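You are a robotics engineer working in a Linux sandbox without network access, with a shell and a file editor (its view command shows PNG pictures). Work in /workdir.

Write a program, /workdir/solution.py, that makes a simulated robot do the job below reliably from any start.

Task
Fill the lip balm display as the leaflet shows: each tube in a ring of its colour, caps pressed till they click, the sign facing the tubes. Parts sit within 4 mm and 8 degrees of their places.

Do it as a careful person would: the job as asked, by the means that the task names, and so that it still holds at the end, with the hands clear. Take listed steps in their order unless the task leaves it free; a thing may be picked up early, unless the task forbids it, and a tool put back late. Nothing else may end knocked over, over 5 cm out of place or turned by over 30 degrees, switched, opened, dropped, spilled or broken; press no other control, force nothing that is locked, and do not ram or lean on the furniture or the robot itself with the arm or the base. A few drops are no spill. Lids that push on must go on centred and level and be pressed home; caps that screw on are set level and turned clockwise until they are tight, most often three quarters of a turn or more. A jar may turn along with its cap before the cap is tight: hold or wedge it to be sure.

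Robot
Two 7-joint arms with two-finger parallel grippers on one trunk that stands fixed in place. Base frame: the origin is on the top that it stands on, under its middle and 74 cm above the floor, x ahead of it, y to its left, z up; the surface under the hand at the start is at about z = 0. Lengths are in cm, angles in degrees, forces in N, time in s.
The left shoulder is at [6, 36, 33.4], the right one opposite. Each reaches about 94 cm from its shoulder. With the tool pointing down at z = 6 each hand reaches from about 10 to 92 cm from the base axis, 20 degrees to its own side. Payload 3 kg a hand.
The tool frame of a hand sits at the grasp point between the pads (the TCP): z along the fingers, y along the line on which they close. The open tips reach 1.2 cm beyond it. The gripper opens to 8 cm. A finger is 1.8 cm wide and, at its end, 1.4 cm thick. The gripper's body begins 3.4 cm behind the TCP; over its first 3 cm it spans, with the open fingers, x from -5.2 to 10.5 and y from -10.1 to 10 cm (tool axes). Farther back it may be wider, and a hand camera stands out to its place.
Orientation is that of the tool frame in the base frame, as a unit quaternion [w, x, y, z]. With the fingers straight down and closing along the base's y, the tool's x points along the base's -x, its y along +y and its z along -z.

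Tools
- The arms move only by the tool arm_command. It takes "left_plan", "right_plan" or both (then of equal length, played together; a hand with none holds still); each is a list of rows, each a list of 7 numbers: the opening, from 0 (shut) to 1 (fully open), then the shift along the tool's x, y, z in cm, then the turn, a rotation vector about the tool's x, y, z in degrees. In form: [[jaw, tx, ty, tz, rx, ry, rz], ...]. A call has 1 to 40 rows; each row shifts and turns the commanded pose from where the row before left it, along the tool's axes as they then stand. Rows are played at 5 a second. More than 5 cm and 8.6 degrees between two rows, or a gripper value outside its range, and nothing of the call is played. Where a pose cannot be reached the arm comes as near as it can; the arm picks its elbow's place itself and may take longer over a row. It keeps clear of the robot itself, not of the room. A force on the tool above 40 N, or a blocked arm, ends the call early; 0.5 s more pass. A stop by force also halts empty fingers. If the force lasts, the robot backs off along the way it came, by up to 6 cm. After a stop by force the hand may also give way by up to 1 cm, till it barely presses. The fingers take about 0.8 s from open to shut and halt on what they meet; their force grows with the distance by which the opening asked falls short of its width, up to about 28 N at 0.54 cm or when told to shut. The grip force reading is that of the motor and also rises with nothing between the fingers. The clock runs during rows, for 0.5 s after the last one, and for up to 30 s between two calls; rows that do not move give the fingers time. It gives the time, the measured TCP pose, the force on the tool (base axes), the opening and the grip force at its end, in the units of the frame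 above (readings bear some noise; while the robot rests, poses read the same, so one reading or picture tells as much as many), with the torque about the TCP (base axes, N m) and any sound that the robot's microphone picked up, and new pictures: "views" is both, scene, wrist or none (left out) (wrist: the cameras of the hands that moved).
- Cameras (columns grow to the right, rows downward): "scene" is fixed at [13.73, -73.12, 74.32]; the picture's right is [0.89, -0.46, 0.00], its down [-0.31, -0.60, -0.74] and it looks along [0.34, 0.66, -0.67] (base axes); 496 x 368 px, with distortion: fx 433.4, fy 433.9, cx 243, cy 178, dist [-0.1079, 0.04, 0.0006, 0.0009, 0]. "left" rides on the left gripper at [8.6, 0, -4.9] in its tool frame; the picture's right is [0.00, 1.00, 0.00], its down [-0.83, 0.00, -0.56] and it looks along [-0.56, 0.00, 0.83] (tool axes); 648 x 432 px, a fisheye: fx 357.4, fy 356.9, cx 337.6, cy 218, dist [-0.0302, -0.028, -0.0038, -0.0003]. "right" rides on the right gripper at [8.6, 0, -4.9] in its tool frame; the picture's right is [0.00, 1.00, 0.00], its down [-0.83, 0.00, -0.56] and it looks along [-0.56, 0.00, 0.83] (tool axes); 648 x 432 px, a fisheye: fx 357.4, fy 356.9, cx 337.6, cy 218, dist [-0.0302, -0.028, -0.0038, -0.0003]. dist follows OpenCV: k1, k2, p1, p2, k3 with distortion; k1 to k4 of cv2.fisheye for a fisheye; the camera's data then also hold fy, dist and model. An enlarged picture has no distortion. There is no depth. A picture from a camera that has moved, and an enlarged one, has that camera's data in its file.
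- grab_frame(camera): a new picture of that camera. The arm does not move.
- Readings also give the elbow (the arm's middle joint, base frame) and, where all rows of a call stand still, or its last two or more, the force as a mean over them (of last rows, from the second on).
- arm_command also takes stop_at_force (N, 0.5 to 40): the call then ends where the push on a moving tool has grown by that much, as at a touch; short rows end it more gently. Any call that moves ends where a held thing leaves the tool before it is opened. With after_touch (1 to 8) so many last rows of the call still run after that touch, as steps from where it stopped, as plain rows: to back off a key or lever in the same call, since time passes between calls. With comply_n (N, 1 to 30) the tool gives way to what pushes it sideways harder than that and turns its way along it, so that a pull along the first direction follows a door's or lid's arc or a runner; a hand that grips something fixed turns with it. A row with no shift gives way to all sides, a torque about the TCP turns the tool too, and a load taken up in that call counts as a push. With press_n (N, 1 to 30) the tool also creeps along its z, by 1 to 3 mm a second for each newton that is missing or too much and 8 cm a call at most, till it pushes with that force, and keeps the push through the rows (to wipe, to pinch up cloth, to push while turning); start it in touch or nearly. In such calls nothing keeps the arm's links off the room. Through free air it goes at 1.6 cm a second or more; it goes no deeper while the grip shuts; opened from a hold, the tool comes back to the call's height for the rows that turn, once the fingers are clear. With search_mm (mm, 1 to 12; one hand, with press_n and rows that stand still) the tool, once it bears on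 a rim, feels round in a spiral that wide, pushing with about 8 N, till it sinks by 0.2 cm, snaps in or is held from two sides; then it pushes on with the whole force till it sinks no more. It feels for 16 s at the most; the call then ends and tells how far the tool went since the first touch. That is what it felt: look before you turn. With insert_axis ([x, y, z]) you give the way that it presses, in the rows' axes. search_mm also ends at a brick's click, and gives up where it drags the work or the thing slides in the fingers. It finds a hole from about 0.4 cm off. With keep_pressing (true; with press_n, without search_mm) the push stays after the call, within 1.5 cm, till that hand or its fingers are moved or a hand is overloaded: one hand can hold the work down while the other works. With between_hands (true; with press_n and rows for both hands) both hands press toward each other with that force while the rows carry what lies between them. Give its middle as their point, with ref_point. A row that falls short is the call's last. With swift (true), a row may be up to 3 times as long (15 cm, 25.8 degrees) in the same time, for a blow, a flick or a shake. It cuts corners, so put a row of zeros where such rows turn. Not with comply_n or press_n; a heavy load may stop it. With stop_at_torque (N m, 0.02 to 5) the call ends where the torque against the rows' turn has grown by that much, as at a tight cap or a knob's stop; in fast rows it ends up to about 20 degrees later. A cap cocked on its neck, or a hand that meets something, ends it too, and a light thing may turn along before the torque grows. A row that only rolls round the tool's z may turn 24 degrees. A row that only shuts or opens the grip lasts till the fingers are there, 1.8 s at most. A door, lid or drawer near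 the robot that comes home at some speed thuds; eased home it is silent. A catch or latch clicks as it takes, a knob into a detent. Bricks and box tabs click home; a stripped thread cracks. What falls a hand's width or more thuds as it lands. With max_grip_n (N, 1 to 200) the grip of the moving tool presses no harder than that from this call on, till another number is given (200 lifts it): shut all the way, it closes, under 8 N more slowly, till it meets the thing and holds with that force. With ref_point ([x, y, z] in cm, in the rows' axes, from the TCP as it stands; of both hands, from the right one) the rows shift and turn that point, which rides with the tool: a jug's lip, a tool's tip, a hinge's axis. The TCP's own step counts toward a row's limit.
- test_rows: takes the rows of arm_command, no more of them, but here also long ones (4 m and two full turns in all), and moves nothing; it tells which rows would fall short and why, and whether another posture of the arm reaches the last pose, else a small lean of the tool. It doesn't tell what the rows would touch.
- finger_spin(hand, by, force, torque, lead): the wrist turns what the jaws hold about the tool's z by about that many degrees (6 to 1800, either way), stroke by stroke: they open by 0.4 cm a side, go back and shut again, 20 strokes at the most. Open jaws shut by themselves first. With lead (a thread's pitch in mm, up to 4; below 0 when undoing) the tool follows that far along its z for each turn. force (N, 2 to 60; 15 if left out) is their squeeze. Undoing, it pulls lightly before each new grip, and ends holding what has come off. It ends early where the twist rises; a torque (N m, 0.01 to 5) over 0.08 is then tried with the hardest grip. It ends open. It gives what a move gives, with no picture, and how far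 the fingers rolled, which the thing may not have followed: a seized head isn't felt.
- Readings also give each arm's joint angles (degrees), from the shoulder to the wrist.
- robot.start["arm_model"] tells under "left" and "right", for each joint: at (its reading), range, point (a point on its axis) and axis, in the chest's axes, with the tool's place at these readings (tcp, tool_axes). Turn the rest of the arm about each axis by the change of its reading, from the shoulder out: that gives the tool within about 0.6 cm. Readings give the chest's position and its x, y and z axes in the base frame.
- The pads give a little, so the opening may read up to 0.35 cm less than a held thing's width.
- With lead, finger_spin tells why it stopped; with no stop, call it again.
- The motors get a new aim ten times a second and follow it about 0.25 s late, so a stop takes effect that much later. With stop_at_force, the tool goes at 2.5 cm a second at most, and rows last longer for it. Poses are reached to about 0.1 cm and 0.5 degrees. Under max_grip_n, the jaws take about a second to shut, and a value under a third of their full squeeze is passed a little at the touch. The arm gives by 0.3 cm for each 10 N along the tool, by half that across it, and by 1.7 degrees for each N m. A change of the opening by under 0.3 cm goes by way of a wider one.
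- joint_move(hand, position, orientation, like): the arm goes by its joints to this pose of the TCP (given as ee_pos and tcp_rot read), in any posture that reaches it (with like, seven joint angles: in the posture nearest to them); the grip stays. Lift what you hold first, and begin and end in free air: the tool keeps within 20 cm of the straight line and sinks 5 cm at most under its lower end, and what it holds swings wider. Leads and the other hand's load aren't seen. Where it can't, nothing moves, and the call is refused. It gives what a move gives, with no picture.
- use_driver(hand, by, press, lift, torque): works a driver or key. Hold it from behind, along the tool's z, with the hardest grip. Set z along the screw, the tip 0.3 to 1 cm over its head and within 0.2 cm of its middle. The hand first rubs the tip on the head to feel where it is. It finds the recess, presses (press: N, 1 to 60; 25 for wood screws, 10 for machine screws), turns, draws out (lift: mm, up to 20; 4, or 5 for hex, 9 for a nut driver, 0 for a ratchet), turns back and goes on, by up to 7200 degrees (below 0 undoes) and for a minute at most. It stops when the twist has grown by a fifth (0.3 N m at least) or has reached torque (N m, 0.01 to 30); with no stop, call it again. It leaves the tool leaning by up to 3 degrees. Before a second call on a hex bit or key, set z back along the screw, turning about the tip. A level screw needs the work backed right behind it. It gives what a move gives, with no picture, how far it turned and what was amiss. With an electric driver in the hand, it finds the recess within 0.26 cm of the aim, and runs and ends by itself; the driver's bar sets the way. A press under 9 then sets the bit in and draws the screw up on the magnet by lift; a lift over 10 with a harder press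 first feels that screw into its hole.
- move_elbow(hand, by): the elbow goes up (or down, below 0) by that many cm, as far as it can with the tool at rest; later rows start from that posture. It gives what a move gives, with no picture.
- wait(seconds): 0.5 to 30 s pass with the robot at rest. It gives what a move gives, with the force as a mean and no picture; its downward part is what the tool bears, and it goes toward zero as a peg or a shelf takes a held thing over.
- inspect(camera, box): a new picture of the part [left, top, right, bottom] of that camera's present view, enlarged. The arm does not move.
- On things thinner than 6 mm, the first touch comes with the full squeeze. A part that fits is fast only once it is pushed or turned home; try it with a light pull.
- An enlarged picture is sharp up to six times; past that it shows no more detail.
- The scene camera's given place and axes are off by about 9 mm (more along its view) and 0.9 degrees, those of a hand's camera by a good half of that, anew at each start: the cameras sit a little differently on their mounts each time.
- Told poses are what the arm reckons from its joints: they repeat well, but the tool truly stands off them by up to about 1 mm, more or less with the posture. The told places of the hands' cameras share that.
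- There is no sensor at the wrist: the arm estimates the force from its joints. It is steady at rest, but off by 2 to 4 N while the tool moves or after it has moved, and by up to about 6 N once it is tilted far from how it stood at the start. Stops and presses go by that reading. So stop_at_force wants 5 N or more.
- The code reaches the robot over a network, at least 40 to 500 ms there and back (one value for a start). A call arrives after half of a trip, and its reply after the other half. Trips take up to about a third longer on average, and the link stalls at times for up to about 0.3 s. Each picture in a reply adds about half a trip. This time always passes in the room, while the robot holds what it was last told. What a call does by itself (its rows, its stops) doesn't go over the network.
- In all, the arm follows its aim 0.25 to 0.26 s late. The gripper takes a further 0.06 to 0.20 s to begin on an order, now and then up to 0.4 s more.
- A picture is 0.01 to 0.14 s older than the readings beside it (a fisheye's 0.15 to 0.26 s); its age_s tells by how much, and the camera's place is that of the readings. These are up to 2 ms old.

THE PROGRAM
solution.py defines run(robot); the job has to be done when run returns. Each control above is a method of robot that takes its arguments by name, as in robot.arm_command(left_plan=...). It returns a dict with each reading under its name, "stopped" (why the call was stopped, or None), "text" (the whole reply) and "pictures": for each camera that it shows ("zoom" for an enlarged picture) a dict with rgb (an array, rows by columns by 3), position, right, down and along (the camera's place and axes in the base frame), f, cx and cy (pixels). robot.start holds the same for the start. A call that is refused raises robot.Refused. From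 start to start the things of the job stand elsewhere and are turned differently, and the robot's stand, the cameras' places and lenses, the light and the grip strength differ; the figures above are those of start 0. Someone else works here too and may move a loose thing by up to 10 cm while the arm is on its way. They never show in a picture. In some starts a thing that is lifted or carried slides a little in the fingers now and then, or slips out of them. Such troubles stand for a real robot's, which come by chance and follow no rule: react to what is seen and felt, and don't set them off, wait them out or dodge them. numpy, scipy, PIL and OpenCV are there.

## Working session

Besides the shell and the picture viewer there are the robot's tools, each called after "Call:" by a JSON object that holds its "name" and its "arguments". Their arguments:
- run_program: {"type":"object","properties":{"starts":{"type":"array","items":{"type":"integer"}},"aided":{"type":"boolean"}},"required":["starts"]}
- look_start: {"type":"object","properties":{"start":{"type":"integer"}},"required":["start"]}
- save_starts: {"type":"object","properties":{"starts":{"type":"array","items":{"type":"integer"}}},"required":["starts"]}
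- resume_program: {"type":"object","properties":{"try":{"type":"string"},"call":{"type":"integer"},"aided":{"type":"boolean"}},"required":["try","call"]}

Start 0 reads:
t: 0.0
left_ee_pos: [52.64, 13.48, 29.91]
left_tcp_rot: [0.0, 0.0, 1.0, 0.0]
left_ft_force: [0.0, 0.0, 0.0]
left_wrist_torque: [0.0, 0.0, 0.0]
left_finger_gap: 8.0
left_grip_force: 0.1
left_joint angles: [21.5, -3.0, 4.3, 127.2, 0.3, 55.8, 25.6]
left_elbow: [11.91, 33.01, 65.41]
right_ee_pos: [64.81, -24.66, 34.0]
right_tcp_rot: [0.0, 0.0, 1.0, 0.0]
right_ft_force: [0.0, 0.0, 0.0]
right_wrist_torque: [0.0, 0.0, 0.0]
right_finger_gap: 8.0
right_grip_force: 0.0
right_joint angles: [6.0, 8.5, 5.2, 106.5, -0.8, 65.0, 11.5]
right_elbow: [18.6, -33.9, 63.4]
chest position: [0.0, 0.01, 33.39]
chest axes: [[1.0, 0.0, 0.0], [0.0, 1.0, 0.0], [0.0, 0.0, 1.0]]
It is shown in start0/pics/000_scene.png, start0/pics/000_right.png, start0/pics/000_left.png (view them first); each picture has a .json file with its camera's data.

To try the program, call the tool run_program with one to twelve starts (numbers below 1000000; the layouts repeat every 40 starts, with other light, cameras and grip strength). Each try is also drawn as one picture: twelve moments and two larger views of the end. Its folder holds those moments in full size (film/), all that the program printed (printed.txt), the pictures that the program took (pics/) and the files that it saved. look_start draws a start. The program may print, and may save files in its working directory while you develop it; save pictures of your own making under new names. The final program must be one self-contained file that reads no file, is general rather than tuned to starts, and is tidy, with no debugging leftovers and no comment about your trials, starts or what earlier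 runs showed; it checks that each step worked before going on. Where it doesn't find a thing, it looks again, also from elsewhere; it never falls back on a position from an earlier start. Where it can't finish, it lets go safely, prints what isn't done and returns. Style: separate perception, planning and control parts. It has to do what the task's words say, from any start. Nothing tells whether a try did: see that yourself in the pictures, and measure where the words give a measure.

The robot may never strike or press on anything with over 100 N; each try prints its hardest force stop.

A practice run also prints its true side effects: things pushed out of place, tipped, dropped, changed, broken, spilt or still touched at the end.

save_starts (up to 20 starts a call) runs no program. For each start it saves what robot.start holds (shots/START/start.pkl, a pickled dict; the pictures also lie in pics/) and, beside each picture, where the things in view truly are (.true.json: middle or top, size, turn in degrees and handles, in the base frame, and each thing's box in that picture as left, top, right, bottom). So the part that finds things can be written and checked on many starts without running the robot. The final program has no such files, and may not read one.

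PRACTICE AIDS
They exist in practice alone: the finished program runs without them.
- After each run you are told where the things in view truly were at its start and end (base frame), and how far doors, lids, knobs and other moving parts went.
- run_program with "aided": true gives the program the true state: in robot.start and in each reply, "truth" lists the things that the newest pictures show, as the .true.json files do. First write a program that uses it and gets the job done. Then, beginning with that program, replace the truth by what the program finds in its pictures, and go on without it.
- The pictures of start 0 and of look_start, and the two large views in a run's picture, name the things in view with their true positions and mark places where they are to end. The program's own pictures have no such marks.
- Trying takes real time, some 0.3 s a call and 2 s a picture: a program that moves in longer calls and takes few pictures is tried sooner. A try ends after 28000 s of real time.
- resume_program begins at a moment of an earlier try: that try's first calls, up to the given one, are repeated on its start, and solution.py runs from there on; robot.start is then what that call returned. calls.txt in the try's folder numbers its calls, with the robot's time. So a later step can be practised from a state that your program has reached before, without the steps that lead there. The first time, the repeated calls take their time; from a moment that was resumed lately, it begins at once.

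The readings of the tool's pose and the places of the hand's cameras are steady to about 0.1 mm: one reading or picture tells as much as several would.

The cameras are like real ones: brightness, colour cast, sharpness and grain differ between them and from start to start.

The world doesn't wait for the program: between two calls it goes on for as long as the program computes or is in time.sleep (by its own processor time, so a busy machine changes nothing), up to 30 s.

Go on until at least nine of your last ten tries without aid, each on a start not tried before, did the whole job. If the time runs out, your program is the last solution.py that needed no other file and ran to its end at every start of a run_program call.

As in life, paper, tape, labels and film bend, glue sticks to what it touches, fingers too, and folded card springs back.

```bash
cd /workdir; ls -laR . | head -50; cat start0/pics/*.json; nproc; free -g; python3 -V; pip list 2>/dev/null
```

```text
.:
total 16
drwxr-xr-x  4 agent agent 4096 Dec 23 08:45 .
drwxr-xr-x 22 root  root  4096 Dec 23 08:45 ..
drwxr-xr-x  2 agent agent 4096 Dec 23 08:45 pics
drwxr-xr-x  3 agent agent 4096 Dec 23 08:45 start0

./pics:
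total 8
drwxr-xr-x 2 agent agent 4096 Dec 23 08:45 .
drwxr-xr-x 4 agent agent 4096 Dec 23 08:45 ..

./start0:
total 12
drwxr-xr-x 3 agent agent 4096 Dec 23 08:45 .
drwxr-xr-x 4 agent agent 4096 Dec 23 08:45 ..
drwxr-xr-x 2 agent agent 4096 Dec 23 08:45 pics

./start0/pics:
total 956
drwxr-xr-x 2 agent agent   4096 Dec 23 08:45 .
drwxr-xr-x 3 agent agent   4096 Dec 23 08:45 ..
-rw-r--r-- 1 agent agent    270 Jan  1  1970 000_left.json
-rw-r--r-- 1 agent agent 324154 Jan  1  1970 000_left.png
-rw-r--r-- 1 agent agent    269 Jan  1  1970 000_right.json
-rw-r--r-- 1 agent agent 352737 Jan  1  1970 000_right.png
-rw-r--r-- 1 agent agent    269 Jan  1  1970 000_scene.json
-rw-r--r-- 1 agent agent 274181 Jan  1  1970 000_scene.png
{"position": [44.05, 13.45, 34.86], "right": [-0.0003, 1.0, 0.0001], "down": [0.8268, 0.0002, 0.5625], "along": [0.5625, 0.0002, -0.8268], "f": 357.4, "cx": 337.6, "cy": 218.0, "fy": 356.9, "dist": [-0.0302, -0.028, -0.0038, -0.0003], "model": "fisheye", "age_s": 0.174}{"position": [56.19, -24.65, 38.84], "right": [-0.0, 1.0, 0.0007], "down": [0.8266, -0.0004, 0.5628], "along": [0.5628, 0.0006, -0.8266], "f": 357.4, "cx": 337.6, "cy": 218.0, "fy": 356.9, "dist": [-0.0302, -0.028, -0.0038, -0.0003], "model": "fisheye", "age_s": 0.203}{"position": [13.73, -73.12, 74.32], "right": [0.8889, -0.4581, 0.0], "down": [-0.3081, -0.5978, -0.74], "along": [0.339, 0.6578, -0.6726], "f": 433.4, "cx": 243.0, "cy": 178.0, "fy": 433.9, "dist": [-0.1079, 0.04, 0.0006, 0.0009, 0], "model": "radial", "age_s": 0.037}2
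               total        used        free      shared  buff/cache   available
Mem:               3           0           3           0           0           3
Swap:              0           0           0
Python 3.13.15
```

View /workdir/start0/pics/000_scene.png

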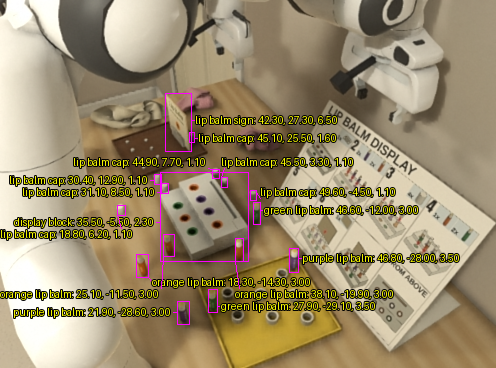

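View /workdir/start0/pics/000_right.png

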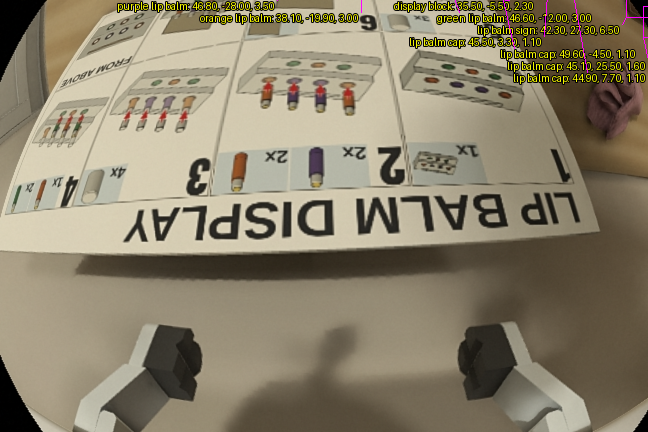

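View /workdir/start0/pics/000_left.png

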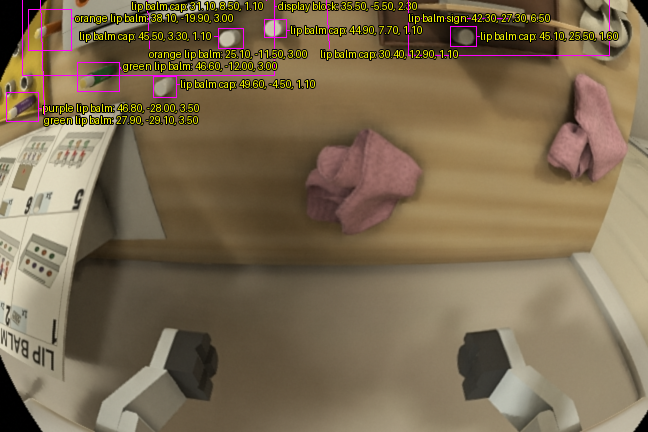

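Call:
{"name": "save_starts", "arguments": {"starts": [0,1,2,3,4,5,6,7,8,9,10,11,12,13,14,15,16,17,18,19]}}

```text
shots/0: start.pkl, pics/000_scene.true.json, pics/000_right.true.json, pics/000_left.true.json
shots/1: start.pkl, pics/000_scene.true.json, pics/000_right.true.json, pics/000_left.true.json
shots/2: start.pkl, pics/000_scene.true.json, pics/000_right.true.json, pics/000_left.true.json
shots/3: start.pkl, pics/000_scene.true.json, pics/000_right.true.json, pics/000_left.true.json
shots/4: start.pkl, pics/000_scene.true.json, pics/000_right.true.json, pics/000_left.true.json
shots/5: start.pkl, pics/000_scene.true.json, pics/000_right.true.json, pics/000_left.true.json
shots/6: start.pkl, pics/000_scene.true.json, pics/000_right.true.json, pics/000_left.true.json
shots/7: start.pkl, pics/000_scene.true.json, pics/000_right.true.json, pics/000_left.true.json
shots/8: start.pkl, pics/000_scene.true.json, pics/000_right.true.json, pics/000_left.true.json
shots/9: start.pkl, pics/000_scene.true.json, pics/000_right.true.json, pics/000_left.true.json
shots/10: start.pkl, pics/000_scene.true.json, pics/000_right.true.json, pics/000_left.true.json
shots/11: start.pkl, pics/000_scene.true.json, pics/000_right.true.json, pics/000_left.true.json
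shots/12: start.pkl, pics/000_scene.true.json, pics/000_right.true.json, pics/000_left.true.json
shots/13: start.pkl, pics/000_scene.true.json, pics/000_right.true.json, pics/000_left.true.json
shots/14: start.pkl, pics/000_scene.true.json, pics/000_right.true.json, pics/000_left.true.json
shots/15: start.pkl, pics/000_scene.true.json, pics/000_right.true.json, pics/000_left.true.json
shots/16: start.pkl, pics/000_scene.true.json, pics/000_right.true.json, pics/000_left.true.json
shots/17: start.pkl, pics/000_scene.true.json, pics/000_right.true.json, pics/000_left.true.json
shots/18: start.pkl, pics/000_scene.true.json, pics/000_right.true.json, pics/000_left.true.json
shots/19: start.pkl, pics/000_scene.true.json, pics/000_right.true.json, pics/000_left.true.json
```

```bash
cd /workdir; python3 -c "
import numpy, scipy, PIL, cv2; print(numpy.__version__, scipy.__version__, PIL.__version__, cv2.__version__)"; python3 -c "import matplotlib" ; python3 -c "import torch"; python3 -c "import sklearn"; which gcc g++ cc; ls -R shots | head -40
```

```text
2.3.5 1.16.1 12.3.0 4.12.0
shots:
0
1
10
11
12
13
14
15
16
17
18
19
2
3
4
5
6
7
8
9

shots/0:
pics
start.pkl

shots/0/pics:
000_left.json
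000_left.png
000_left.true.json
000_right.json
000_right.png
000_right.true.json
000_scene.json
000_scene.png
000_scene.true.json

shots/1:
pics
start.pklTraceback (most recent call last):
  File "<string>", line 1, in <module>
    import matplotlib
ModuleNotFoundError: No module named 'matplotlib'
Traceback (most recent call last):
  File "<string>", line 1, in <module>
    import torch
ModuleNotFoundError: No module named 'torch'
Traceback (most recent call last):
  File "<string>", line 1, in <module>
    import sklearn
ModuleNotFoundError: No module named 'sklearn'
which: no gcc in (/usr/local/sbin:/usr/local/bin:/usr/sbin:/usr/bin:/sbin:/bin)
which: no g++ in (/usr/local/sbin:/usr/local/bin:/usr/sbin:/usr/bin:/sbin:/bin)
which: no cc in (/usr/local/sbin:/usr/local/bin:/usr/sbin:/usr/bin:/sbin:/bin)
```

```bash
cd /workdir; cat shots/0/pics/000_scene.true.json; echo; cat shots/0/pics/000_left.true.json | head -c 1500; echo; python3 -c "
import pickle
d=pickle.load(open('shots/0/start.pkl','rb'))
for k,v in d.items():
    if k=='pictures':
        for c,p in v.items(): print(c,{a:(b if a!='rgb' else b.shape) for a,b in p.items()})
    else: print(k,':',v)
"
```

```text
{"time_s": 0.0, "things": [{"name": "display block", "centre": [35.5, -5.5, 2.3], "size": [21.0, 13.6, 4.6], "yaw": -90.0, "tilt": 0, "foot_top_z": [0.0, 4.7], "box": [160, 172, 248, 261]}, {"name": "orange lip balm", "centre": [18.3, -14.3, 3.0], "size": [1.6, 1.6, 6.0], "yaw": 28.0, "tilt": 0, "foot_top_z": [0.0, 6.0], "box": [136, 254, 148, 277]}, {"name": "purple lip balm", "centre": [21.9, -28.6, 3.0], "size": [1.6, 1.6, 6.0], "yaw": 140.0, "tilt": 0, "foot_top_z": [0.0, 6.0], "box": [177, 301, 189, 324]}, {"name": "purple lip balm", "centre": [46.8, -28.0, 3.5], "size": [1.6, 1.6, 6.0], "yaw": 97.0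, "tilt": 0, "foot_top_z": [0.5, 6.5], "box": [289, 248, 298, 272]}, {"name": "orange lip balm", "centre": [25.1, -11.5, 3.0], "size": [1.6, 1.6, 6.0], "yaw": 28.0, "tilt": 0, "foot_top_z": [0.0, 6.0], "box": [163, 234, 174, 256]}, {"name": "green lip balm", "centre": [46.6, -12.0, 3.0], "size": [1.6, 1.6, 6.0], "yaw": 35.0, "tilt": 0, "foot_top_z": [0.0, 6.0], "box": [253, 202, 260, 224]}, {"name": "orange lip balm", "centre": [38.1, -19.9, 3.0], "size": [1.6, 1.6, 6.0], "yaw": 167.0, "tilt": 0, "foot_top_z": [0.0, 6.0], "box": [235, 238, 243, 261]}, {"name": "green lip balm", "centre": [27.9, -29.1, 3.5], "size": [1.6, 1.6, 6.0], "yaw": 38.0, "tilt": 0, "foot_top_z": [0.5, 6.5], "box": [208, 289, 217, 312]}, {"name": "lip balm sign", "centre": [42.3, 27.3, 6.5], "size": [13.8, 0.4, 12.0], "yaw": -86.0, "tilt": 0, "foot_top_z": [0.5, 12.5], "box": [165, 93, 191, 151]}, {"name": "lip balm cap", "centre": [31.1, 8.5, 1.1], "size": [1.7, 1.7, 2.1], "yaw": 102.0, "tilt": 0, "foot_top_z": [0.0, 2.1], "box": [161, 183, 168, 193]}, {"name": "lip balm cap", "centre": [45.5, 3.3, 1.1], "size": [1.7, 1.7, 2.1], "yaw": -175.0, "tilt": 0, "foot_top_z": [0.0, 2.1], "box": [221, 177, 227, 187]}, {"name": "lip balm cap", "centre": [49.6, -4.5, 1.1], "size": [1.7, 1.7, 2.1], "yaw": 62.0, "tilt": 0, "foot_top_z": [0.0, 2.1], "box": [250, 190, 256, 200]}, {"name": "lip balm cap", "centre": [45.1, 25.5, 1.6], "size": [1.7, 1.7, 2.1], "yaw": -62.0, "tilt": 0, "foot_top_z": [0.5, 2.6], "box": [189, 132, 194, 142]}, {"name": "lip balm cap", "centre": [18.8, 6.2, 1.1], "size": [1.7, 1.7, 2.1], "yaw": -30.0, "tilt": 0, "foot_top_z": [0.0, 2.1], "box": [117, 205, 125, 215]}, {"name": "lip balm cap", "centre": [30.4, 12.9, 1.1], "size": [1.7, 1.7, 2.1], "yaw": -114.0, "tilt": 0, "foot_top_z": [0.0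, 2.1], "box": [154, 174, 161, 184]}, {"name": "lip balm cap", "centre": [44.9, 7.7, 1.1], "size": [1.7, 1.7, 2.1], "yaw": -106.0, "tilt": 0, "foot_top_z": [0.0, 2.1], "box": [212, 169, 219, 178]}]}
{"time_s": 0.0, "things": [{"name": "display block", "centre": [35.5, -5.5, 2.3], "size": [21.0, 13.6, 4.6], "yaw": -90.0, "tilt": 0, "foot_top_z": [0.0, 4.7], "box": [22, -117, 274, 75]}, {"name": "orange lip balm", "centre": [18.3, -14.3, 3.0], "size": [1.6, 1.6, 6.0], "yaw": 28.0, "tilt": 0, "foot_top_z": [0.0, 6.0]}, {"name": "purple lip balm", "centre": [21.9, -28.6, 3.0], "size": [1.6, 1.6, 6.0], "yaw": 140.0, "tilt": 0, "foot_top_z": [0.0, 6.0]}, {"name": "purple lip balm", "centre": [46.8, -28.0, 3.5], "size": [1.6, 1.6, 6.0], "yaw": 97.0, "tilt": 0, "foot_top_z": [0.5, 6.5], "box": [6, 92, 38, 121]}, {"name": "orange lip balm", "centre": [25.1, -11.5, 3.0], "size": [1.6, 1.6, 6.0], "yaw": 28.0, "tilt": 0, "foot_top_z": [0.0, 6.0], "box": [69, -107, 145, -47]}, {"name": "green lip balm", "centre": [46.6, -12.0, 3.0], "size": [1.6, 1.6, 6.0], "yaw": 35.0, "tilt": 0, "foot_top_z": [0.0, 6.0], "box": [77, 62, 119, 91]}, {"name": "orange lip balm", "centre": [38.1, -19.9, 3.0], "size": [1.6, 1.6, 6.0], "yaw": 167.0, "tilt": 0, "foot_top_z": [0.0, 6.0], "box": [28, 9, 71, 50]}, {"name": "green lip balm", "centre": [27.9, -29.1, 3.5], "size": [1.6, 1.6, 6.0], "yaw": 38.0, "tilt": 0, "foot_top_z": [0.5, 6.5], "box": [27, -20, 40, -2]}, {"name": "lip balm sign", "centre": [42.3, 27.3, 6.5], "size": [13.8, 0.4, 12.0], "yaw": -86.0, "tilt": 0, "foot_top_z": [0.5, 12.5], "box": [408, -14, 609, 55]}, {"name": "lip balm cap", "centre": [31.1, 8.5, 1.1], "size": [1.7, 1.7, 2.1], "y
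stopped : None
text : t: 0.0
left_ee_pos: [52.64, 13.48, 29.91]
left_tcp_rot: [0.0, 0.0, 1.0, 0.0]
left_ft_force: [0.0, 0.0, 0.0]
left_wrist_torque: [0.0, 0.0, 0.0]
left_finger_gap: 8.0
left_grip_force: 0.1
left_joint angles: [21.5, -3.0, 4.3, 127.2, 0.3, 55.8, 25.6]
left_elbow: [11.91, 33.01, 65.41]
right_ee_pos: [64.81, -24.66, 34.0]
right_tcp_rot: [0.0, 0.0, 1.0, 0.0]
right_ft_force: [0.0, 0.0, 0.0]
right_wrist_torque: [0.0, 0.0, 0.0]
right_finger_gap: 8.0
right_grip_force: 0.0
right_joint angles: [6.0, 8.5, 5.2, 106.5, -0.8, 65.0, 11.5]
right_elbow: [18.6, -33.9, 63.4]
chest position: [0.0, 0.01, 33.39]
chest axes: [[1.0, 0.0, 0.0], [0.0, 1.0, 0.0], [0.0, 0.0, 1.0]]
t : 0.0
left_ee_pos : [52.64, 13.48, 29.91]
left_tcp_rot : [0.0, 0.0, 1.0, 0.0]
left_ft_force : [0.0, 0.0, 0.0]
left_wrist_torque : [0.0, 0.0, 0.0]
left_finger_gap : 8.0
left_grip_force : 0.1
left_joint angles : [21.5, -3.0, 4.3, 127.2, 0.3, 55.8, 25.6]
left_elbow : [11.91, 33.01, 65.41]
right_ee_pos : [64.81, -24.66, 34.0]
right_tcp_rot : [0.0, 0.0, 1.0, 0.0]
right_ft_force : [0.0, 0.0, 0.0]
right_wrist_torque : [0.0, 0.0, 0.0]
right_finger_gap : 8.0
right_grip_force : 0.0
right_joint angles : [6.0, 8.5, 5.2, 106.5, -0.8, 65.0, 11.5]
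right_elbow : [18.6, -33.9, 63.4]
chest position : [0.0, 0.01, 33.39]
chest axes : [[1.0, 0.0, 0.0], [0.0, 1.0, 0.0], [0.0, 0.0, 1.0]]
scene {'position': array([ 13.73, -73.12,  74.32]), 'right': array([ 0.8889, -0.4581,  0.    ]), 'down': array([-0.3081, -0.5978, -0.74  ]), 'along': array([ 0.339 ,  0.6578, -0.6726]), 'f': 433.4, 'cx': 243.0, 'cy': 178.0, 'fy': 433.9, 'dist': array([-0.1079,  0.04  ,  0.0006,  0.0009,  0.    ]), 'model': 'radial', 'age_s': 0.037, 'rgb': (368, 496, 3)}
right {'position': array([ 56.19, -24.65,  38.84]), 'right': array([-0.e+00,  1.e+00,  7.e-04]), 'down': array([ 8.266e-01, -4.000e-04,  5.628e-01]), 'along': array([ 5.628e-01,  6.000e-04, -8.266e-01]), 'f': 357.4, 'cx': 337.6, 'cy': 218.0, 'fy': 356.9, 'dist': array([-0.0302, -0.028 , -0.0038, -0.0003]), 'model': 'fisheye', 'age_s': 0.203, 'rgb': (432, 648, 3)}
left {'position': array([44.05, 13.45, 34.86]), 'right': array([-3.e-04,  1.e+00,  1.e-04]), 'down': array([8.268e-01, 2.000e-04, 5.625e-01]), 'along': array([ 5.625e-01,  2.000e-04, -8.268e-01]), 'f': 357.4, 'cx': 337.6, 'cy': 218.0, 'fy': 356.9, 'dist': array([-0.0302, -0.028 , -0.0038, -0.0003]), 'model': 'fisheye', 'age_s': 0.174, 'rgb': (432, 648, 3)}
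arm_model : {'left': {'at': [21.46, -2.98, 4.27, 127.19, 0.3, 55.77, 25.6], 'range': [[-164.0, 164.0], [-99.0, 99.0], [-164.0, 164.0], [6.0, 174.0], [-164.0, 164.0], [-33.0, 179.0], [-209.0, 119.0]], 'point': [[6.0, 36.0, 0.0], [6.0, 36.0, 0.0], [4.47, 36.6, 31.56], [11.89, 33.02, 31.99], [44.7, 17.27, 17.22], [44.7, 17.27, 17.22], [52.64, 13.47, 6.52]], 'axis': [[0.0, 0.0, -1.0], [0.3659, 0.9307, 0.0], [0.0484, -0.019, -0.9986], [0.4341, 0.9008, 0.0039], [-0.7458, 0.357, 0.5624], [0.4315, 0.9021, -0.0005], [0.0, 0.0006, 1.0]], 'slides': [False, False, False, False, False, False, False], 'tcp': [52.64, 13.47, -3.48], 'tool_axes': [[-1.0, -0.0006, 0.0], [-0.0006, 1.0, -0.0006], [0.0, -0.0006, -1.0]]}, 'right': {'at': [5.98, 8.5, 5.22, 106.53, -0.85, 64.99, 11.49], 'range': [[-164.0, 164.0], [-99.0, 99.0], [-164.0, 164.0], [6.0, 174.0], [-164.0, 164.0], [-33.0, 179.0], [-209.0, 119.0]], 'point': [[6.0, -36.0, 0.0], [6.0, -36.0, 0.0], [10.64, -35.51, 31.26], [18.65, -33.92, 30.04], [56.19, -26.41, 21.29], [56.19, -26.41, 21.29], [64.82, -24.65, 10.6]], 'axis': [[0.0, 0.0, 1.0], [-0.1042, 0.9946, 0.0], [0.147, 0.0154, 0.989], [-0.1932, 0.9811, 0.0134], [0.8881, 0.1807, -0.4225], [-0.1994, 0.9799, 0.0001], [0.0002, 0.0001, -1.0]], 'slides': [False, False, False, False, False, False, False], 'tcp': [64.82, -24.65, 0.6], 'tool_axes': [[-1.0, -0.0002, -0.0002], [-0.0002, 1.0, 0.0001], [0.0002, 0.0001, -1.0]]}}
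```

```bash
cd /workdir; mkdir -p dev; python3 -c "
import cv2,numpy as np
for part in range(2):
    ims=[cv2.resize(cv2.imread(f'shots/{i}/pics/000_scene.png'),(496,368)) for i in range(part*9,part*9+9)]
    cv2.imwrite(f'dev/m{part}.png',np.vstack([np.hstack(ims[r*3:r*3+3]) for r in range(3)]))
"
```

```text
(no output)
```

View /workdir/dev/m0.png

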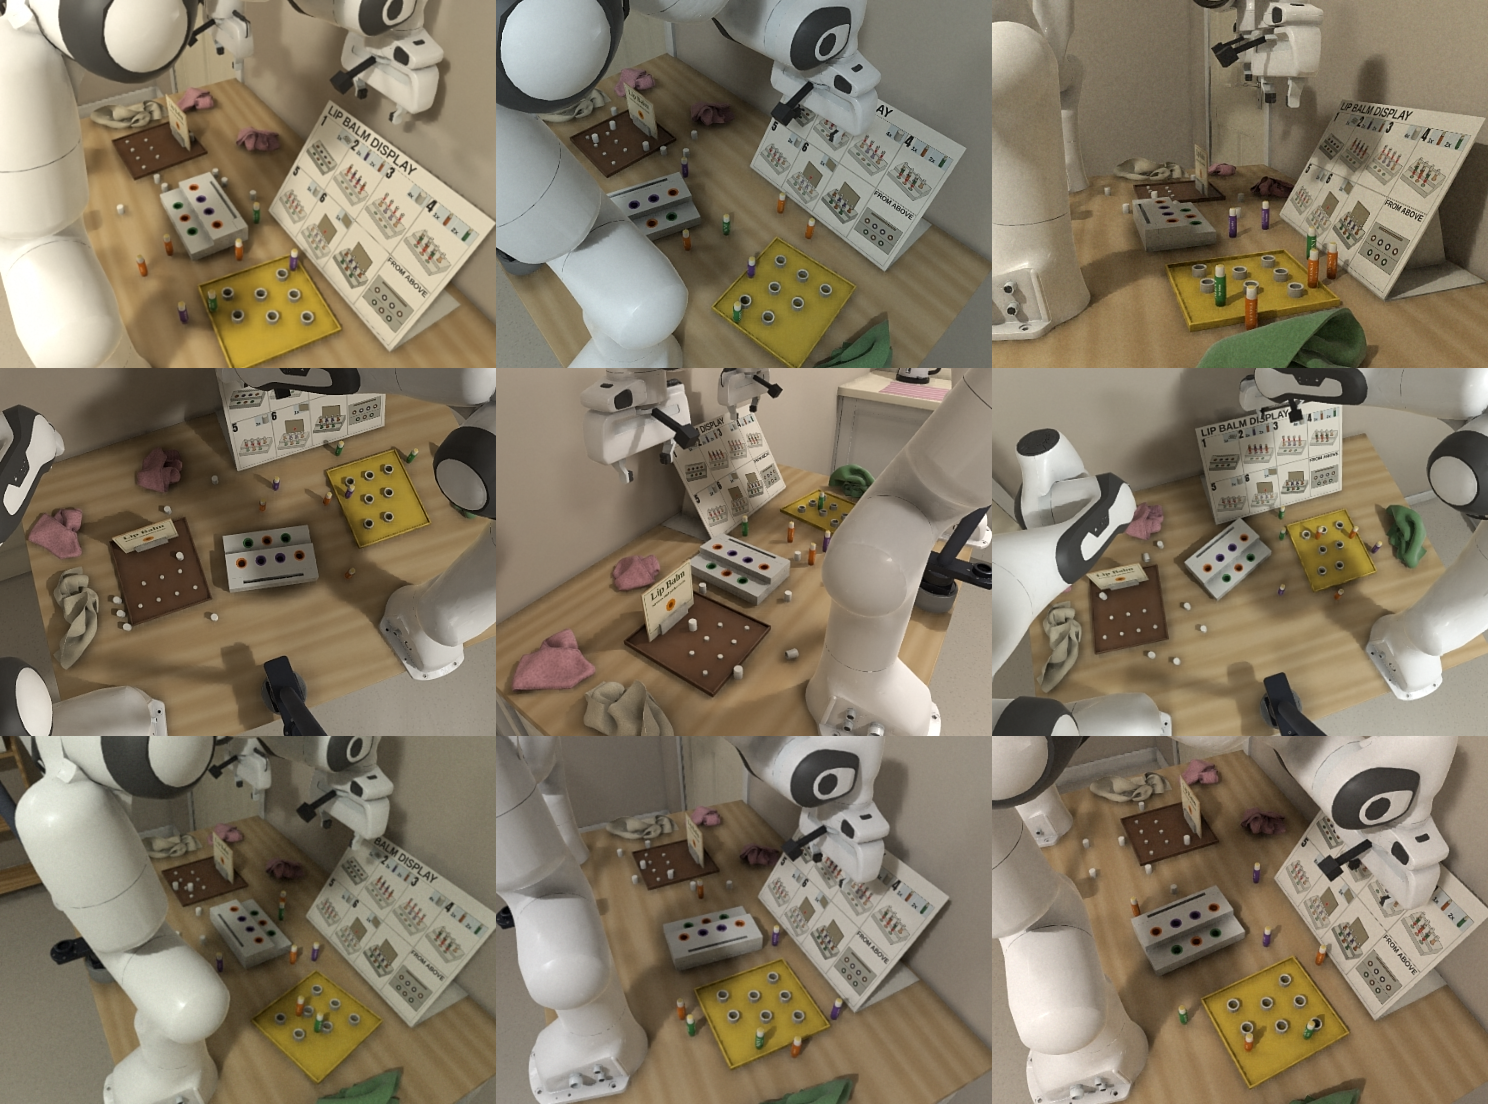

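Call:
{"name": "save_starts", "arguments": {"starts": [20,21,22,23,24,25,26,27,28,29,30,31,32,33,34,35,36,37,38,39]}}

```text
shots/20: start.pkl, pics/000_scene.true.json, pics/000_right.true.json, pics/000_left.true.json
shots/21: start.pkl, pics/000_scene.true.json, pics/000_right.true.json, pics/000_left.true.json
shots/22: start.pkl, pics/000_scene.true.json, pics/000_right.true.json, pics/000_left.true.json
shots/23: start.pkl, pics/000_scene.true.json, pics/000_right.true.json, pics/000_left.true.json
shots/24: start.pkl, pics/000_scene.true.json, pics/000_right.true.json, pics/000_left.true.json
shots/25: start.pkl, pics/000_scene.true.json, pics/000_right.true.json, pics/000_left.true.json
shots/26: start.pkl, pics/000_scene.true.json, pics/000_right.true.json, pics/000_left.true.json
shots/27: start.pkl, pics/000_scene.true.json, pics/000_right.true.json, pics/000_left.true.json
shots/28: start.pkl, pics/000_scene.true.json, pics/000_right.true.json, pics/000_left.true.json
shots/29: start.pkl, pics/000_scene.true.json, pics/000_right.true.json, pics/000_left.true.json
shots/30: start.pkl, pics/000_scene.true.json, pics/000_right.true.json, pics/000_left.true.json
shots/31: start.pkl, pics/000_scene.true.json, pics/000_right.true.json, pics/000_left.true.json
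shots/32: start.pkl, pics/000_scene.true.json, pics/000_right.true.json, pics/000_left.true.json
shots/33: start.pkl, pics/000_scene.true.json, pics/000_right.true.json, pics/000_left.true.json
shots/34: start.pkl, pics/000_scene.true.json, pics/000_right.true.json, pics/000_left.true.json
shots/35: start.pkl, pics/000_scene.true.json, pics/000_right.true.json, pics/000_left.true.json
shots/36: start.pkl, pics/000_scene.true.json, pics/000_right.true.json, pics/000_left.true.json
shots/37: start.pkl, pics/000_scene.true.json, pics/000_right.true.json, pics/000_left.true.json
shots/38: start.pkl, pics/000_scene.true.json, pics/000_right.true.json, pics/000_left.true.json
shots/39: start.pkl, pics/000_scene.true.json, pics/000_right.true.json, pics/000_left.true.json
```

View /workdir/dev/m1.png

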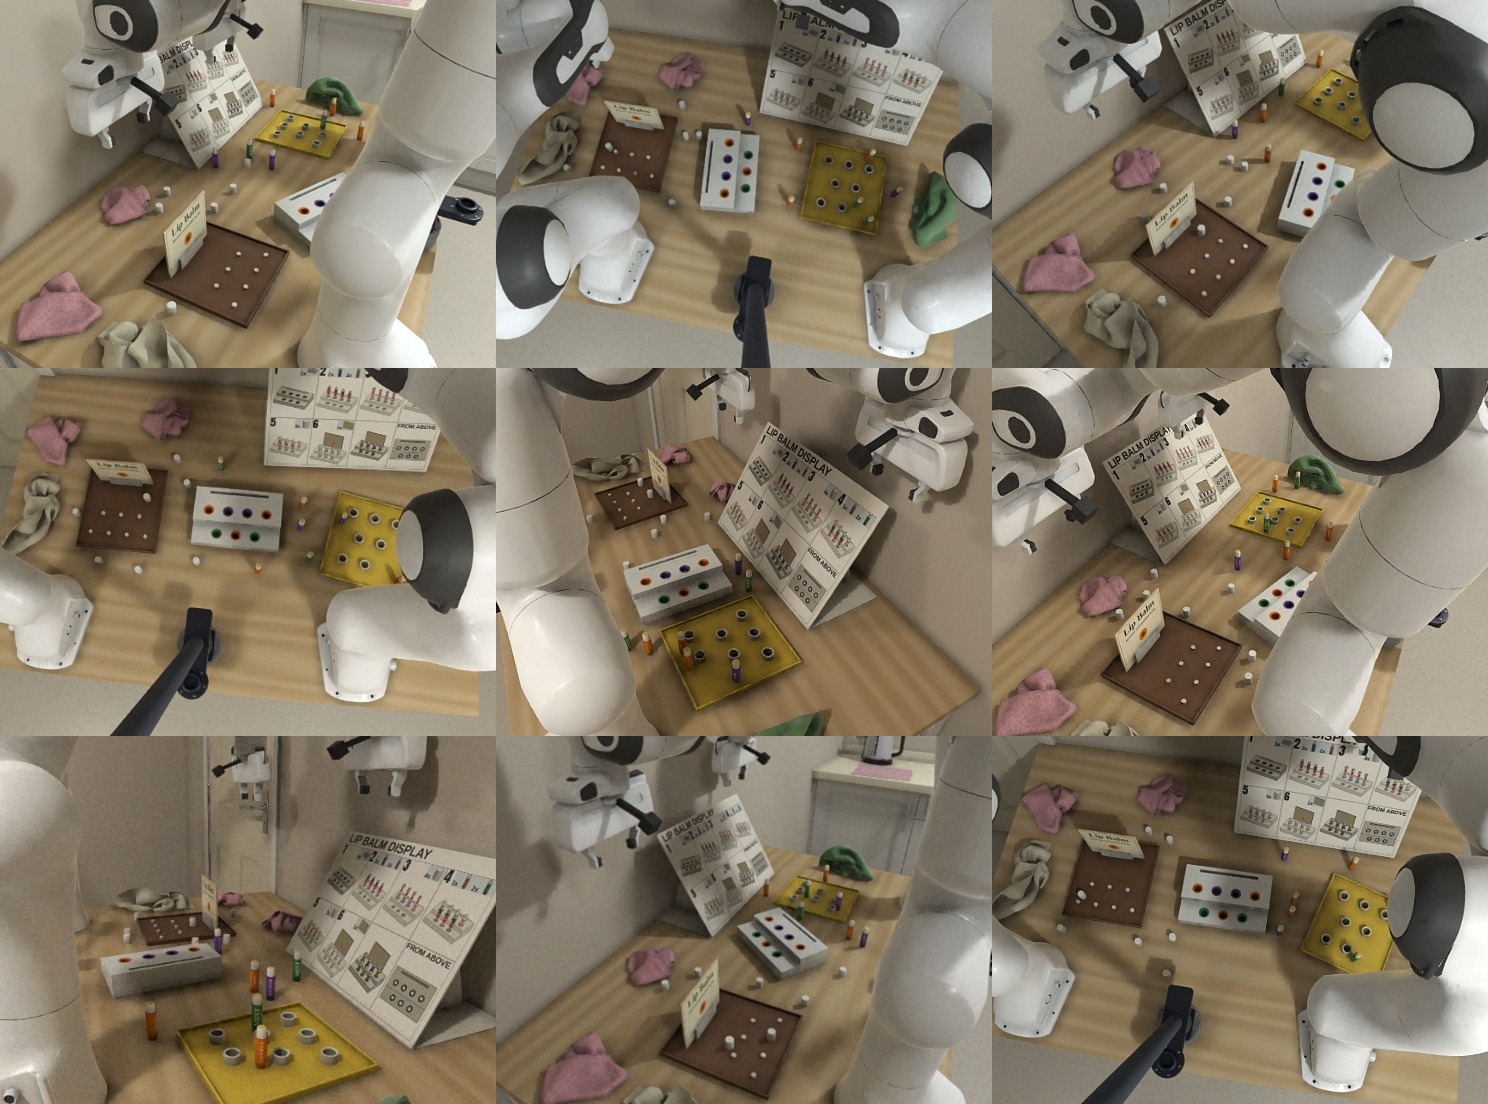

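```bash
cd /workdir; cat > dev/stat.py <<'E'
import json,pickle,numpy as np,glob
for i in range(40):
    th={}
    for c in ['scene','left','right']:
        for t in json.load(open(f'shots/{i}/pics/000_{c}.true.json'))['things']:
            th[(t['name'],tuple(t['centre']))]=t
    d=pickle.load(open(f'shots/{i}/start.pkl','rb'))
    b=[t for t in th.values() if 'block' in t['name']]
    s=[t for t in th.values() if 'sign' in t['name']]
    tubes=[t for t in th.values() if t['name'].endswith('lip balm')]
    caps=[t for t in th.values() if t['name'].endswith('cap')]
    oth=[t['name'] for t in th.values() if t not in b+s+tubes+caps]
    print(i,'B',[(x['centre'][:2],x['yaw'],x['size']) for x in b],'S',[(x['centre'],x['yaw'],x['size']) for x in s],''.join(sorted(t['name'][0] for t in tubes)),len(caps),'tilt',[(t['name'][-4:],t['tilt']) for t in tubes+caps if t['tilt']>2],oth)
E
python3 dev/stat.py
```

```text
0 B [([35.5, -5.5], -90.0, [21.0, 13.6, 4.6])] S [([42.3, 27.3, 6.5], -86.0, [13.8, 0.4, 12.0])] ggooopp 7 tilt [] []
1 B [([26.1, -8.8], -18.0, [21.0, 13.6, 4.6])] S [([43.5, 18.5, 6.5], -90.0, [13.8, 0.4, 12.0])] ggooopp 7 tilt [] []
2 B [([30.0, -10.4], 91.0, [21.0, 13.6, 4.6])] S [([43.5, 18.5, 6.5], -90.0, [13.8, 0.4, 12.0])] ggooopp 7 tilt [(' cap', 89)] []
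3 B [([30.2, -7.5], 79.0, [21.0, 13.6, 4.6])] S [([43.5, 18.5, 6.5], -90.0, [13.8, 0.4, 12.0])] ggooopp 7 tilt [] []
4 B [([41.8, 16.8], 177.0, [21.0, 13.6, 4.6])] S [([43.5, 38.5, 6.5], -90.0, [13.8, 0.4, 12.0])] ggooopp 7 tilt [(' cap', 90)] []
5 B [([41.9, 0.3], -65.0, [21.0, 13.6, 4.6])] S [([43.9, 30.7, 6.5], -95.0, [13.8, 0.4, 12.0])] ggooopp 7 tilt [(' cap', 90)] []
6 B [([37.3, -5.8], 90.0, [21.0, 13.6, 4.6])] S [([43.5, 23.5, 6.5], -90.0, [13.8, 0.4, 12.0])] ggooopp 7 tilt [] []
7 B [([34.8, -16.8], 175.0, [21.0, 13.6, 4.6])] S [([43.5, 18.5, 6.5], -90.0, [13.8, 0.4, 12.0])] ggooopp 7 tilt [] []
8 B [([29.3, -16.7], 4.0, [21.0, 13.6, 4.6])] S [([43.5, 18.5, 6.5], -90.0, [13.8, 0.4, 12.0])] ggooopp 7 tilt [] []
9 B [([18.6, 3.0], -119.0, [21.0, 13.6, 4.6])] S [([40.3, 27.5, 6.5], -90.0, [13.8, 0.4, 12.0])] ggooopp 7 tilt [] []
10 B [([29.2, 11.0], 5.0, [21.0, 13.6, 4.6])] S [([38.5, 38.5, 6.5], -90.0, [13.8, 0.4, 12.0])] ggooopp 7 tilt [] []
11 B [([23.0, 10.0], -68.0, [21.0, 13.6, 4.6])] S [([41.4, 38.0, 6.5], -87.0, [13.8, 0.4, 12.0])] gooop 7 tilt [] ['display leaflet', 'pink sock']
12 B [([30.5, -5.5], -90.0, [21.0, 13.6, 4.6])] S [([38.5, 23.5, 6.5], -90.0, [13.8, 0.4, 12.0])] ggooopp 7 tilt [] []
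13 B [([28.8, -4.4], -1.0, [21.0, 13.6, 4.6])] S [([38.5, 35.3, 6.5], -86.0, [13.8, 0.4, 12.0])] ggooopp 7 tilt [] []
14 B [([20.3, 4.1], 72.0, [21.0, 13.6, 4.6])] S [([43.5, 28.5, 6.5], -90.0, [13.8, 0.4, 12.0])] ggooop 7 tilt [] ['display leaflet']
15 B [([25.7, -3.2], -174.0, [21.0, 13.6, 4.6])] S [([43.5, 23.5, 6.5], -90.0, [13.8, 0.4, 12.0])] ggooopp 7 tilt [] []
16 B [([37.5, 3.9], 147.0, [21.0, 13.6, 4.6])] S [([41.3, 34.7, 6.5], -86.0, [13.8, 0.4, 12.0])] ggooopp 7 tilt [] []
17 B [([30.5, -5.6], -89.0, [21.0, 13.6, 4.6])] S [([38.5, 23.5, 6.5], -90.0, [13.8, 0.4, 12.0])] ggooopp 7 tilt [] []
18 B [([35.5, -0.5], -90.0, [21.0, 13.6, 4.6])] S [([43.5, 28.5, 6.5], -90.0, [13.8, 0.4, 12.0])] ggooopp 6 tilt [] ['green face cloth']
19 B [([38.2, 2.0], -7.0, [21.0, 13.6, 4.6])] S [([43.9, 32.6, 6.5], -91.0, [13.8, 0.4, 12.0])] ggooopp 7 tilt [] []
20 B [([35.3, 0.6], -90.0, [21.0, 13.6, 4.6])] S [([42.4, 29.3, 6.5], -92.0, [13.8, 0.4, 12.0])] ggooopp 7 tilt [] []
21 B [([32.6, -1.4], 88.0, [21.0, 13.6, 4.6])] S [([43.5, 23.5, 6.5], -90.0, [13.8, 0.4, 12.0])] ggooopp 6 tilt [] ['display leaflet']
22 B [([38.1, -10.3], 2.0, [21.0, 13.6, 4.6])] S [([44.0, 19.3, 6.5], -85.0, [13.8, 0.4, 12.0])] ggooopp 7 tilt [] []
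23 B [([22.1, -12.4], -91.0, [21.0, 13.6, 4.6])] S [([43.5, 18.5, 6.5], -90.0, [13.8, 0.4, 12.0])] ggooopp 5 tilt [] ['display leaflet', 'pink sock']
24 B [([34.1, 7.2], -133.0, [21.0, 13.6, 4.6])] S [([37.9, 32.2, 6.5], -93.0, [13.8, 0.4, 12.0])] ggooopp 6 tilt [] ['display leaflet']
25 B [([33.3, 2.1], -9.0, [21.0, 13.6, 4.6])] S [([43.5, 27.6, 6.5], -90.0, [13.8, 0.4, 12.0])] ggooopp 7 tilt [(' cap', 89)] []
26 B [([41.5, -6.3], 67.0, [21.0, 13.6, 4.6])] S [([43.5, 18.2, 6.5], -92.0, [13.8, 0.4, 12.0])] ggooopp 7 tilt [] []
27 B [([33.2, 5.1], -91.0, [21.0, 13.6, 4.6])] S [([43.5, 33.5, 6.5], -90.0, [13.8, 0.4, 12.0])] ggooopp 7 tilt [] []
28 B [([39.9, -4.9], 44.0, [21.0, 13.6, 4.6])] S [([43.5, 28.5, 6.5], -90.0, [13.8, 0.4, 12.0])] ggooopp 7 tilt [] []
29 B [([35.1, -4.9], -99.0, [21.0, 13.6, 4.6])] S [([43.5, 23.5, 6.5], -90.0, [13.8, 0.4, 12.0])] ggooopp 7 tilt [] []
30 B [([34.3, 10.4], -94.0, [21.0, 13.6, 4.6])] S [([43.5, 38.5, 6.5], -90.0, [13.8, 0.4, 12.0])] ggooopp 7 tilt [] []
31 B [([34.2, -0.2], -86.0, [21.0, 13.6, 4.6])] S [([41.7, 30.2, 6.5], -92.0, [13.8, 0.4, 12.0])] ggooopp 7 tilt [] []
32 B [([33.6, -2.6], -23.0, [21.0, 13.6, 4.6])] S [([43.5, 20.5, 6.5], -90.0, [13.8, 0.4, 12.0])] ggooopp 7 tilt [] []
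33 B [([31.4, -1.3], -74.0, [21.0, 13.6, 4.6])] S [([43.5, 28.5, 6.5], -90.0, [13.8, 0.4, 12.0])] ggooopp 7 tilt [] []
34 B [([34.1, 5.3], 84.0, [21.0, 13.6, 4.6])] S [([40.3, 41.9, 6.5], -95.0, [13.8, 0.4, 12.0])] ggooopp 7 tilt [] []
35 B [([40.9, -9.9], -180.0, [21.0, 13.6, 4.6])] S [([43.6, 20.1, 6.5], -93.0, [13.8, 0.4, 12.0])] ggooopp 7 tilt [] []
36 B [([35.8, 0.3], 84.0, [21.0, 13.6, 4.6])] S [([43.5, 28.5, 6.5], -90.0, [13.8, 0.4, 12.0])] ggooopp 7 tilt [] []
37 B [([27.1, -11.4], 5.0, [21.0, 13.6, 4.6])] S [([43.9, 23.3, 6.5], -95.0, [13.8, 0.4, 12.0])] ggooopp 7 tilt [] []
38 B [([31.0, -7.1], -86.0, [21.0, 13.6, 4.6])] S [([38.5, 25.2, 6.5], -85.0, [13.8, 0.4, 12.0])] ggooopp 7 tilt [] []
39 B [([40.3, -11.5], 178.0, [21.0, 13.6, 4.6])] S [([43.5, 23.5, 6.5], -90.0, [13.8, 0.4, 12.0])] ggooopp 7 tilt [] []
```

Call:
{"name": "look_start", "arguments": {"start": 4}}

```text
t: 0.0
left_ee_pos: [45.76, 37.84, 34.37]
left_tcp_rot: [0.0, 0.0, 1.0, 0.0]
left_ft_force: [0.0, 0.0, 0.0]
left_wrist_torque: [0.0, 0.0, 0.0]
left_finger_gap: 8.01
left_grip_force: 0.1
left_joint angles: [-2.9, -26.9, 0.2, 144.1, 0.1, 62.8, -2.8]
left_elbow: [-0.91, 35.6, 65.3]
right_ee_pos: [58.6, -11.37, 30.4]
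right_tcp_rot: [0.0, 0.0, 1.0, 0.0]
right_ft_force: [0.0, 0.0, 0.0]
right_wrist_torque: [0.0, 0.0, 0.0]
right_finger_gap: 8.01
right_grip_force: 0.1
right_joint angles: [20.3, 7.1, 5.0, 113.8, -0.7, 59.1, 25.5]
right_elbow: [17.1, -31.1, 63.71]
chest position: [-0.01, -0.01, 33.41]
chest axes: [[1.0, 0.0, 0.0], [0.0, 1.0, 0.0], [0.0, 0.0, 1.0]]
pictures: runs/003_start4/pics/000_scene.png, runs/003_start4/pics/000_right.png, runs/003_start4/pics/000_left.png
```

```bash
cd /workdir; cat > dev/truth.py <<'E'
import json,pickle,numpy as np
def things(i):
    th={}
    for c in ['scene','left','right']:
        for t in json.load(open(f'/workdir/shots/{i}/pics/000_{c}.true.json'))['things']:
            th[(t['name'],tuple(t['centre']))]=t
    return list(th.values())
E
cat > dev/plot.py <<'E'
import cv2,numpy as np,pickle
from truth import things
S=4
def draw(i):
    im=np.full((70*S,110*S,3),255,np.uint8)
    P=lambda x,y:(int((55-y)*S),int((70-x)*S))
    for x in range(0,70,10): cv2.line(im,P(x,-55),P(x,55),(225,225,225))
    for y in range(-50,55,10): cv2.line(im,P(0,y),P(70,y),(225,225,225))
    for t in things(i):
        c=t['centre'];n=t['name']
        if n.endswith('lip balm'):
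            cv2.circle(im,P(*c[:2]),4,{'o':(0,128,255),'p':(160,0,128),'g':(0,160,0)}[n[0]],-1)
        elif n.endswith('cap'):
            cv2.circle(im,P(*c[:2]),4,(0,0,255) if t['tilt']>5 else (0,0,0),1)
        else:
            a=np.radians(t['yaw']);R=np.array([[np.cos(a),-np.sin(a)],[np.sin(a),np.cos(a)]])
            pts=[P(*(np.array(c[:2])+R@(np.array(t['size'][:2])*s/2))) for s in [(1,1),(1,-1),(-1,-1),(-1,1)]]
            cv2.polylines(im,[np.array(pts)],True,(100,100,100))
            if 'block' in n: cv2.line(im,pts[0],pts[3],(255,0,0),2)
    cv2.putText(im,str(i),(5,20),0,0.7,(0,0,0),2)
    cv2.rectangle(im,(0,0),(110*S-1,70*S-1),(0,0,0))
    return im
for p in range(2):
    cv2.imwrite(f'lay{p}.png',np.vstack([np.hstack([draw(p*20+r*4+c) for c in range(4)]) for r in range(5)]))
T=[];C=[]
for i in range(40):
    th=things(i)
    T+=[t['centre'] for t in th if t['name'].endswith('lip balm')]
    C+=[t['centre'] for t in th if t['name'].endswith('cap')]
    sm=[t['centre'][:2] for t in th if t['name'].endswith('cap') or t['name'].endswith('lip balm')]
    sm=np.array(sm);D=np.linalg.norm(sm[:,None]-sm[None],axis=2)+np.eye(len(sm))*99
    d=pickle.load(open(f'/workdir/shots/{i}/start.pkl','rb'))
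    print(i,round(D.min(),1),d['left_ee_pos'],d['right_ee_pos'],d['left_tcp_rot'],d['chest position'],d['arm_model']['left']['point'][0],d['pictures']['scene']['position'],d['pictures']['left']['f'],d['pictures']['left']['rgb'].shape,d['pictures']['scene']['rgb'].shape,[ (t['name'],t['centre'],t['size'],t['yaw']) for t in th if 'leaf' in t['name'] or t['tilt']>5])
T=np.array(T);C=np.array(C)
print(T.min(0),T.max(0),C.min(0),C.max(0))
print(np.unique(T[:,2],return_counts=True),np.unique(C[:,2],return_counts=True))
E
cd dev; python3 plot.py
```

```text
Traceback (most recent call last):
  File "/workdir/dev/plot.py", line 24, in <module>
    cv2.imwrite(f'lay{p}.png',np.vstack([np.hstack([draw(p*20+r*4+c) for c in range(4)]) for r in range(5)]))
                                                    ~~~~^^^^^^^^^^^^
  File "/workdir/dev/plot.py", line 16, in draw
    a=np.radians(t['yaw']);R=np.array([[np.cos(a),-np.sin(a)],[np.sin(a),np.cos(a)]])
                 ~^^^^^^^
KeyError: 'yaw'
```

View /workdir/dev/lay0.png

```text
The path /workdir/dev/lay0.png does not exist. Please provide a valid path.
```

```bash
cd /workdir/dev; sed -i "s/t\['yaw'\]/t.get('yaw',0)/g; s/t\['tilt'\]/t.get('tilt',0)/g" plot.py; python3 plot.py; python3 -c "
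from truth import things
for i in [11,14,23,2,4]:
    for t in things(i):
        if 'lip balm' not in t['name'] or t['tilt']>5: print(t)
"
```

```text
{'name': 'display block', 'centre': [23.0, 10.0, 2.3], 'size': [21.0, 13.6, 4.6], 'yaw': -68.0, 'tilt': 0, 'foot_top_z': [0.0, 4.7], 'box': [459, -133, 569, -71]}
{'name': 'display leaflet', 'centre': [64.0, -10.5, 13.3], 'size': [42.0, 19.3, 26.5], 'yaw': -90.0, 'tilt': 0, 'foot_top_z': [0.0, 26.5], 'box': [58, 95, 630, 375]}
{'name': 'pink sock', 'centre': [61.5, 30.9, 1.6], 'corners': [[55.3, 31.7, 1.6], [65.6, 25.1, 0.2], [68.5, 30.3, 0.8], [60.5, 38.0, 0.4]], 'top_z': 5.6, 'own_corners': [[68.4, 29.8, 1.0], [57.7, 28.9, 4.9], [65.8, 30.7, 0.2], [65.9, 25.2, 0.9]], 'lies_open': 0.4, 'neck': [61.1, 35.3, 0.1], 'box': [596, 97, 665, 199]}
{'name': 'display block', 'centre': [20.3, 4.1, 2.3], 'size': [21.0, 13.6, 4.6], 'yaw': 72.0, 'tilt': 0, 'foot_top_z': [0.0, 4.7], 'box': [536, -104, 582, -73]}
{'name': 'display leaflet', 'centre': [63.9, -16.2, 13.3], 'size': [42.0, 19.3, 26.5], 'yaw': -91.0, 'tilt': 0, 'foot_top_z': [0.0, 26.5], 'box': [36, 87, 601, 387]}
{'name': 'display block', 'centre': [22.1, -12.4, 2.3], 'size': [21.0, 13.6, 4.6], 'yaw': -91.0, 'tilt': 0, 'foot_top_z': [0.0, 4.7]}
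{'name': 'display leaflet', 'centre': [63.6, -36.9, 13.3], 'size': [42.0, 19.3, 26.5], 'yaw': -92.0, 'tilt': 0, 'foot_top_z': [0.0, 26.5], 'box': [34, 59, 596, 345]}
{'name': 'pink sock', 'centre': [61.5, 10.9, 1.6], 'corners': [[55.4, 11.7, 1.6], [65.6, 5.1, 0.2], [68.5, 10.3, 0.8], [60.5, 18.0, 0.4]], 'top_z': 5.6, 'own_corners': [[68.4, 9.8, 1.0], [57.7, 8.9, 4.9], [65.8, 10.7, 0.2], [65.9, 5.2, 0.9]], 'lies_open': 0.4, 'neck': [61.1, 15.3, 0.1], 'box': [602, 80, 670, 183]}
{'name': 'display block', 'centre': [30.0, -10.4, 2.3], 'size': [21.0, 13.6, 4.6], 'yaw': 91.0, 'tilt': 0, 'foot_top_z': [0.0, 4.7], 'box': [412, -127, 683, 97]}
{'name': 'lip balm cap', 'centre': [34.1, 5.9, 0.8], 'size': [1.7, 1.7, 2.1], 'yaw': 95.0, 'tilt': 89, 'foot_top_z': [0.0, 1.7], 'box': [626, 33, 650, 61]}
{'name': 'display block', 'centre': [41.8, 16.8, 2.3], 'size': [21.0, 13.6, 4.6], 'yaw': 177.0, 'tilt': 0, 'foot_top_z': [0.0, 4.7], 'box': [450, -132, 688, 121]}
{'name': 'lip balm cap', 'centre': [18.6, 32.6, 0.8], 'size': [1.7, 1.7, 2.1], 'yaw': 145.0, 'tilt': 90, 'foot_top_z': [-0.3, 2.0]}Traceback (most recent call last):
  File "/workdir/dev/plot.py", line 24, in <module>
    cv2.imwrite(f'lay{p}.png',np.vstack([np.hstack([draw(p*20+r*4+c) for c in range(4)]) for r in range(5)]))
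                                                    ~~~~^^^^^^^^^^^^
  File "/workdir/dev/plot.py", line 17, in draw
    pts=[P(*(np.array(c[:2])+R@(np.array(t['size'][:2])*s/2))) for s in [(1,1),(1,-1),(-1,-1),(-1,1)]]
                                         ~^^^^^^^^
KeyError: 'size'
```

View /workdir/dev/lay0.png

```text
The path /workdir/dev/lay0.png does not exist. Please provide a valid path.
```

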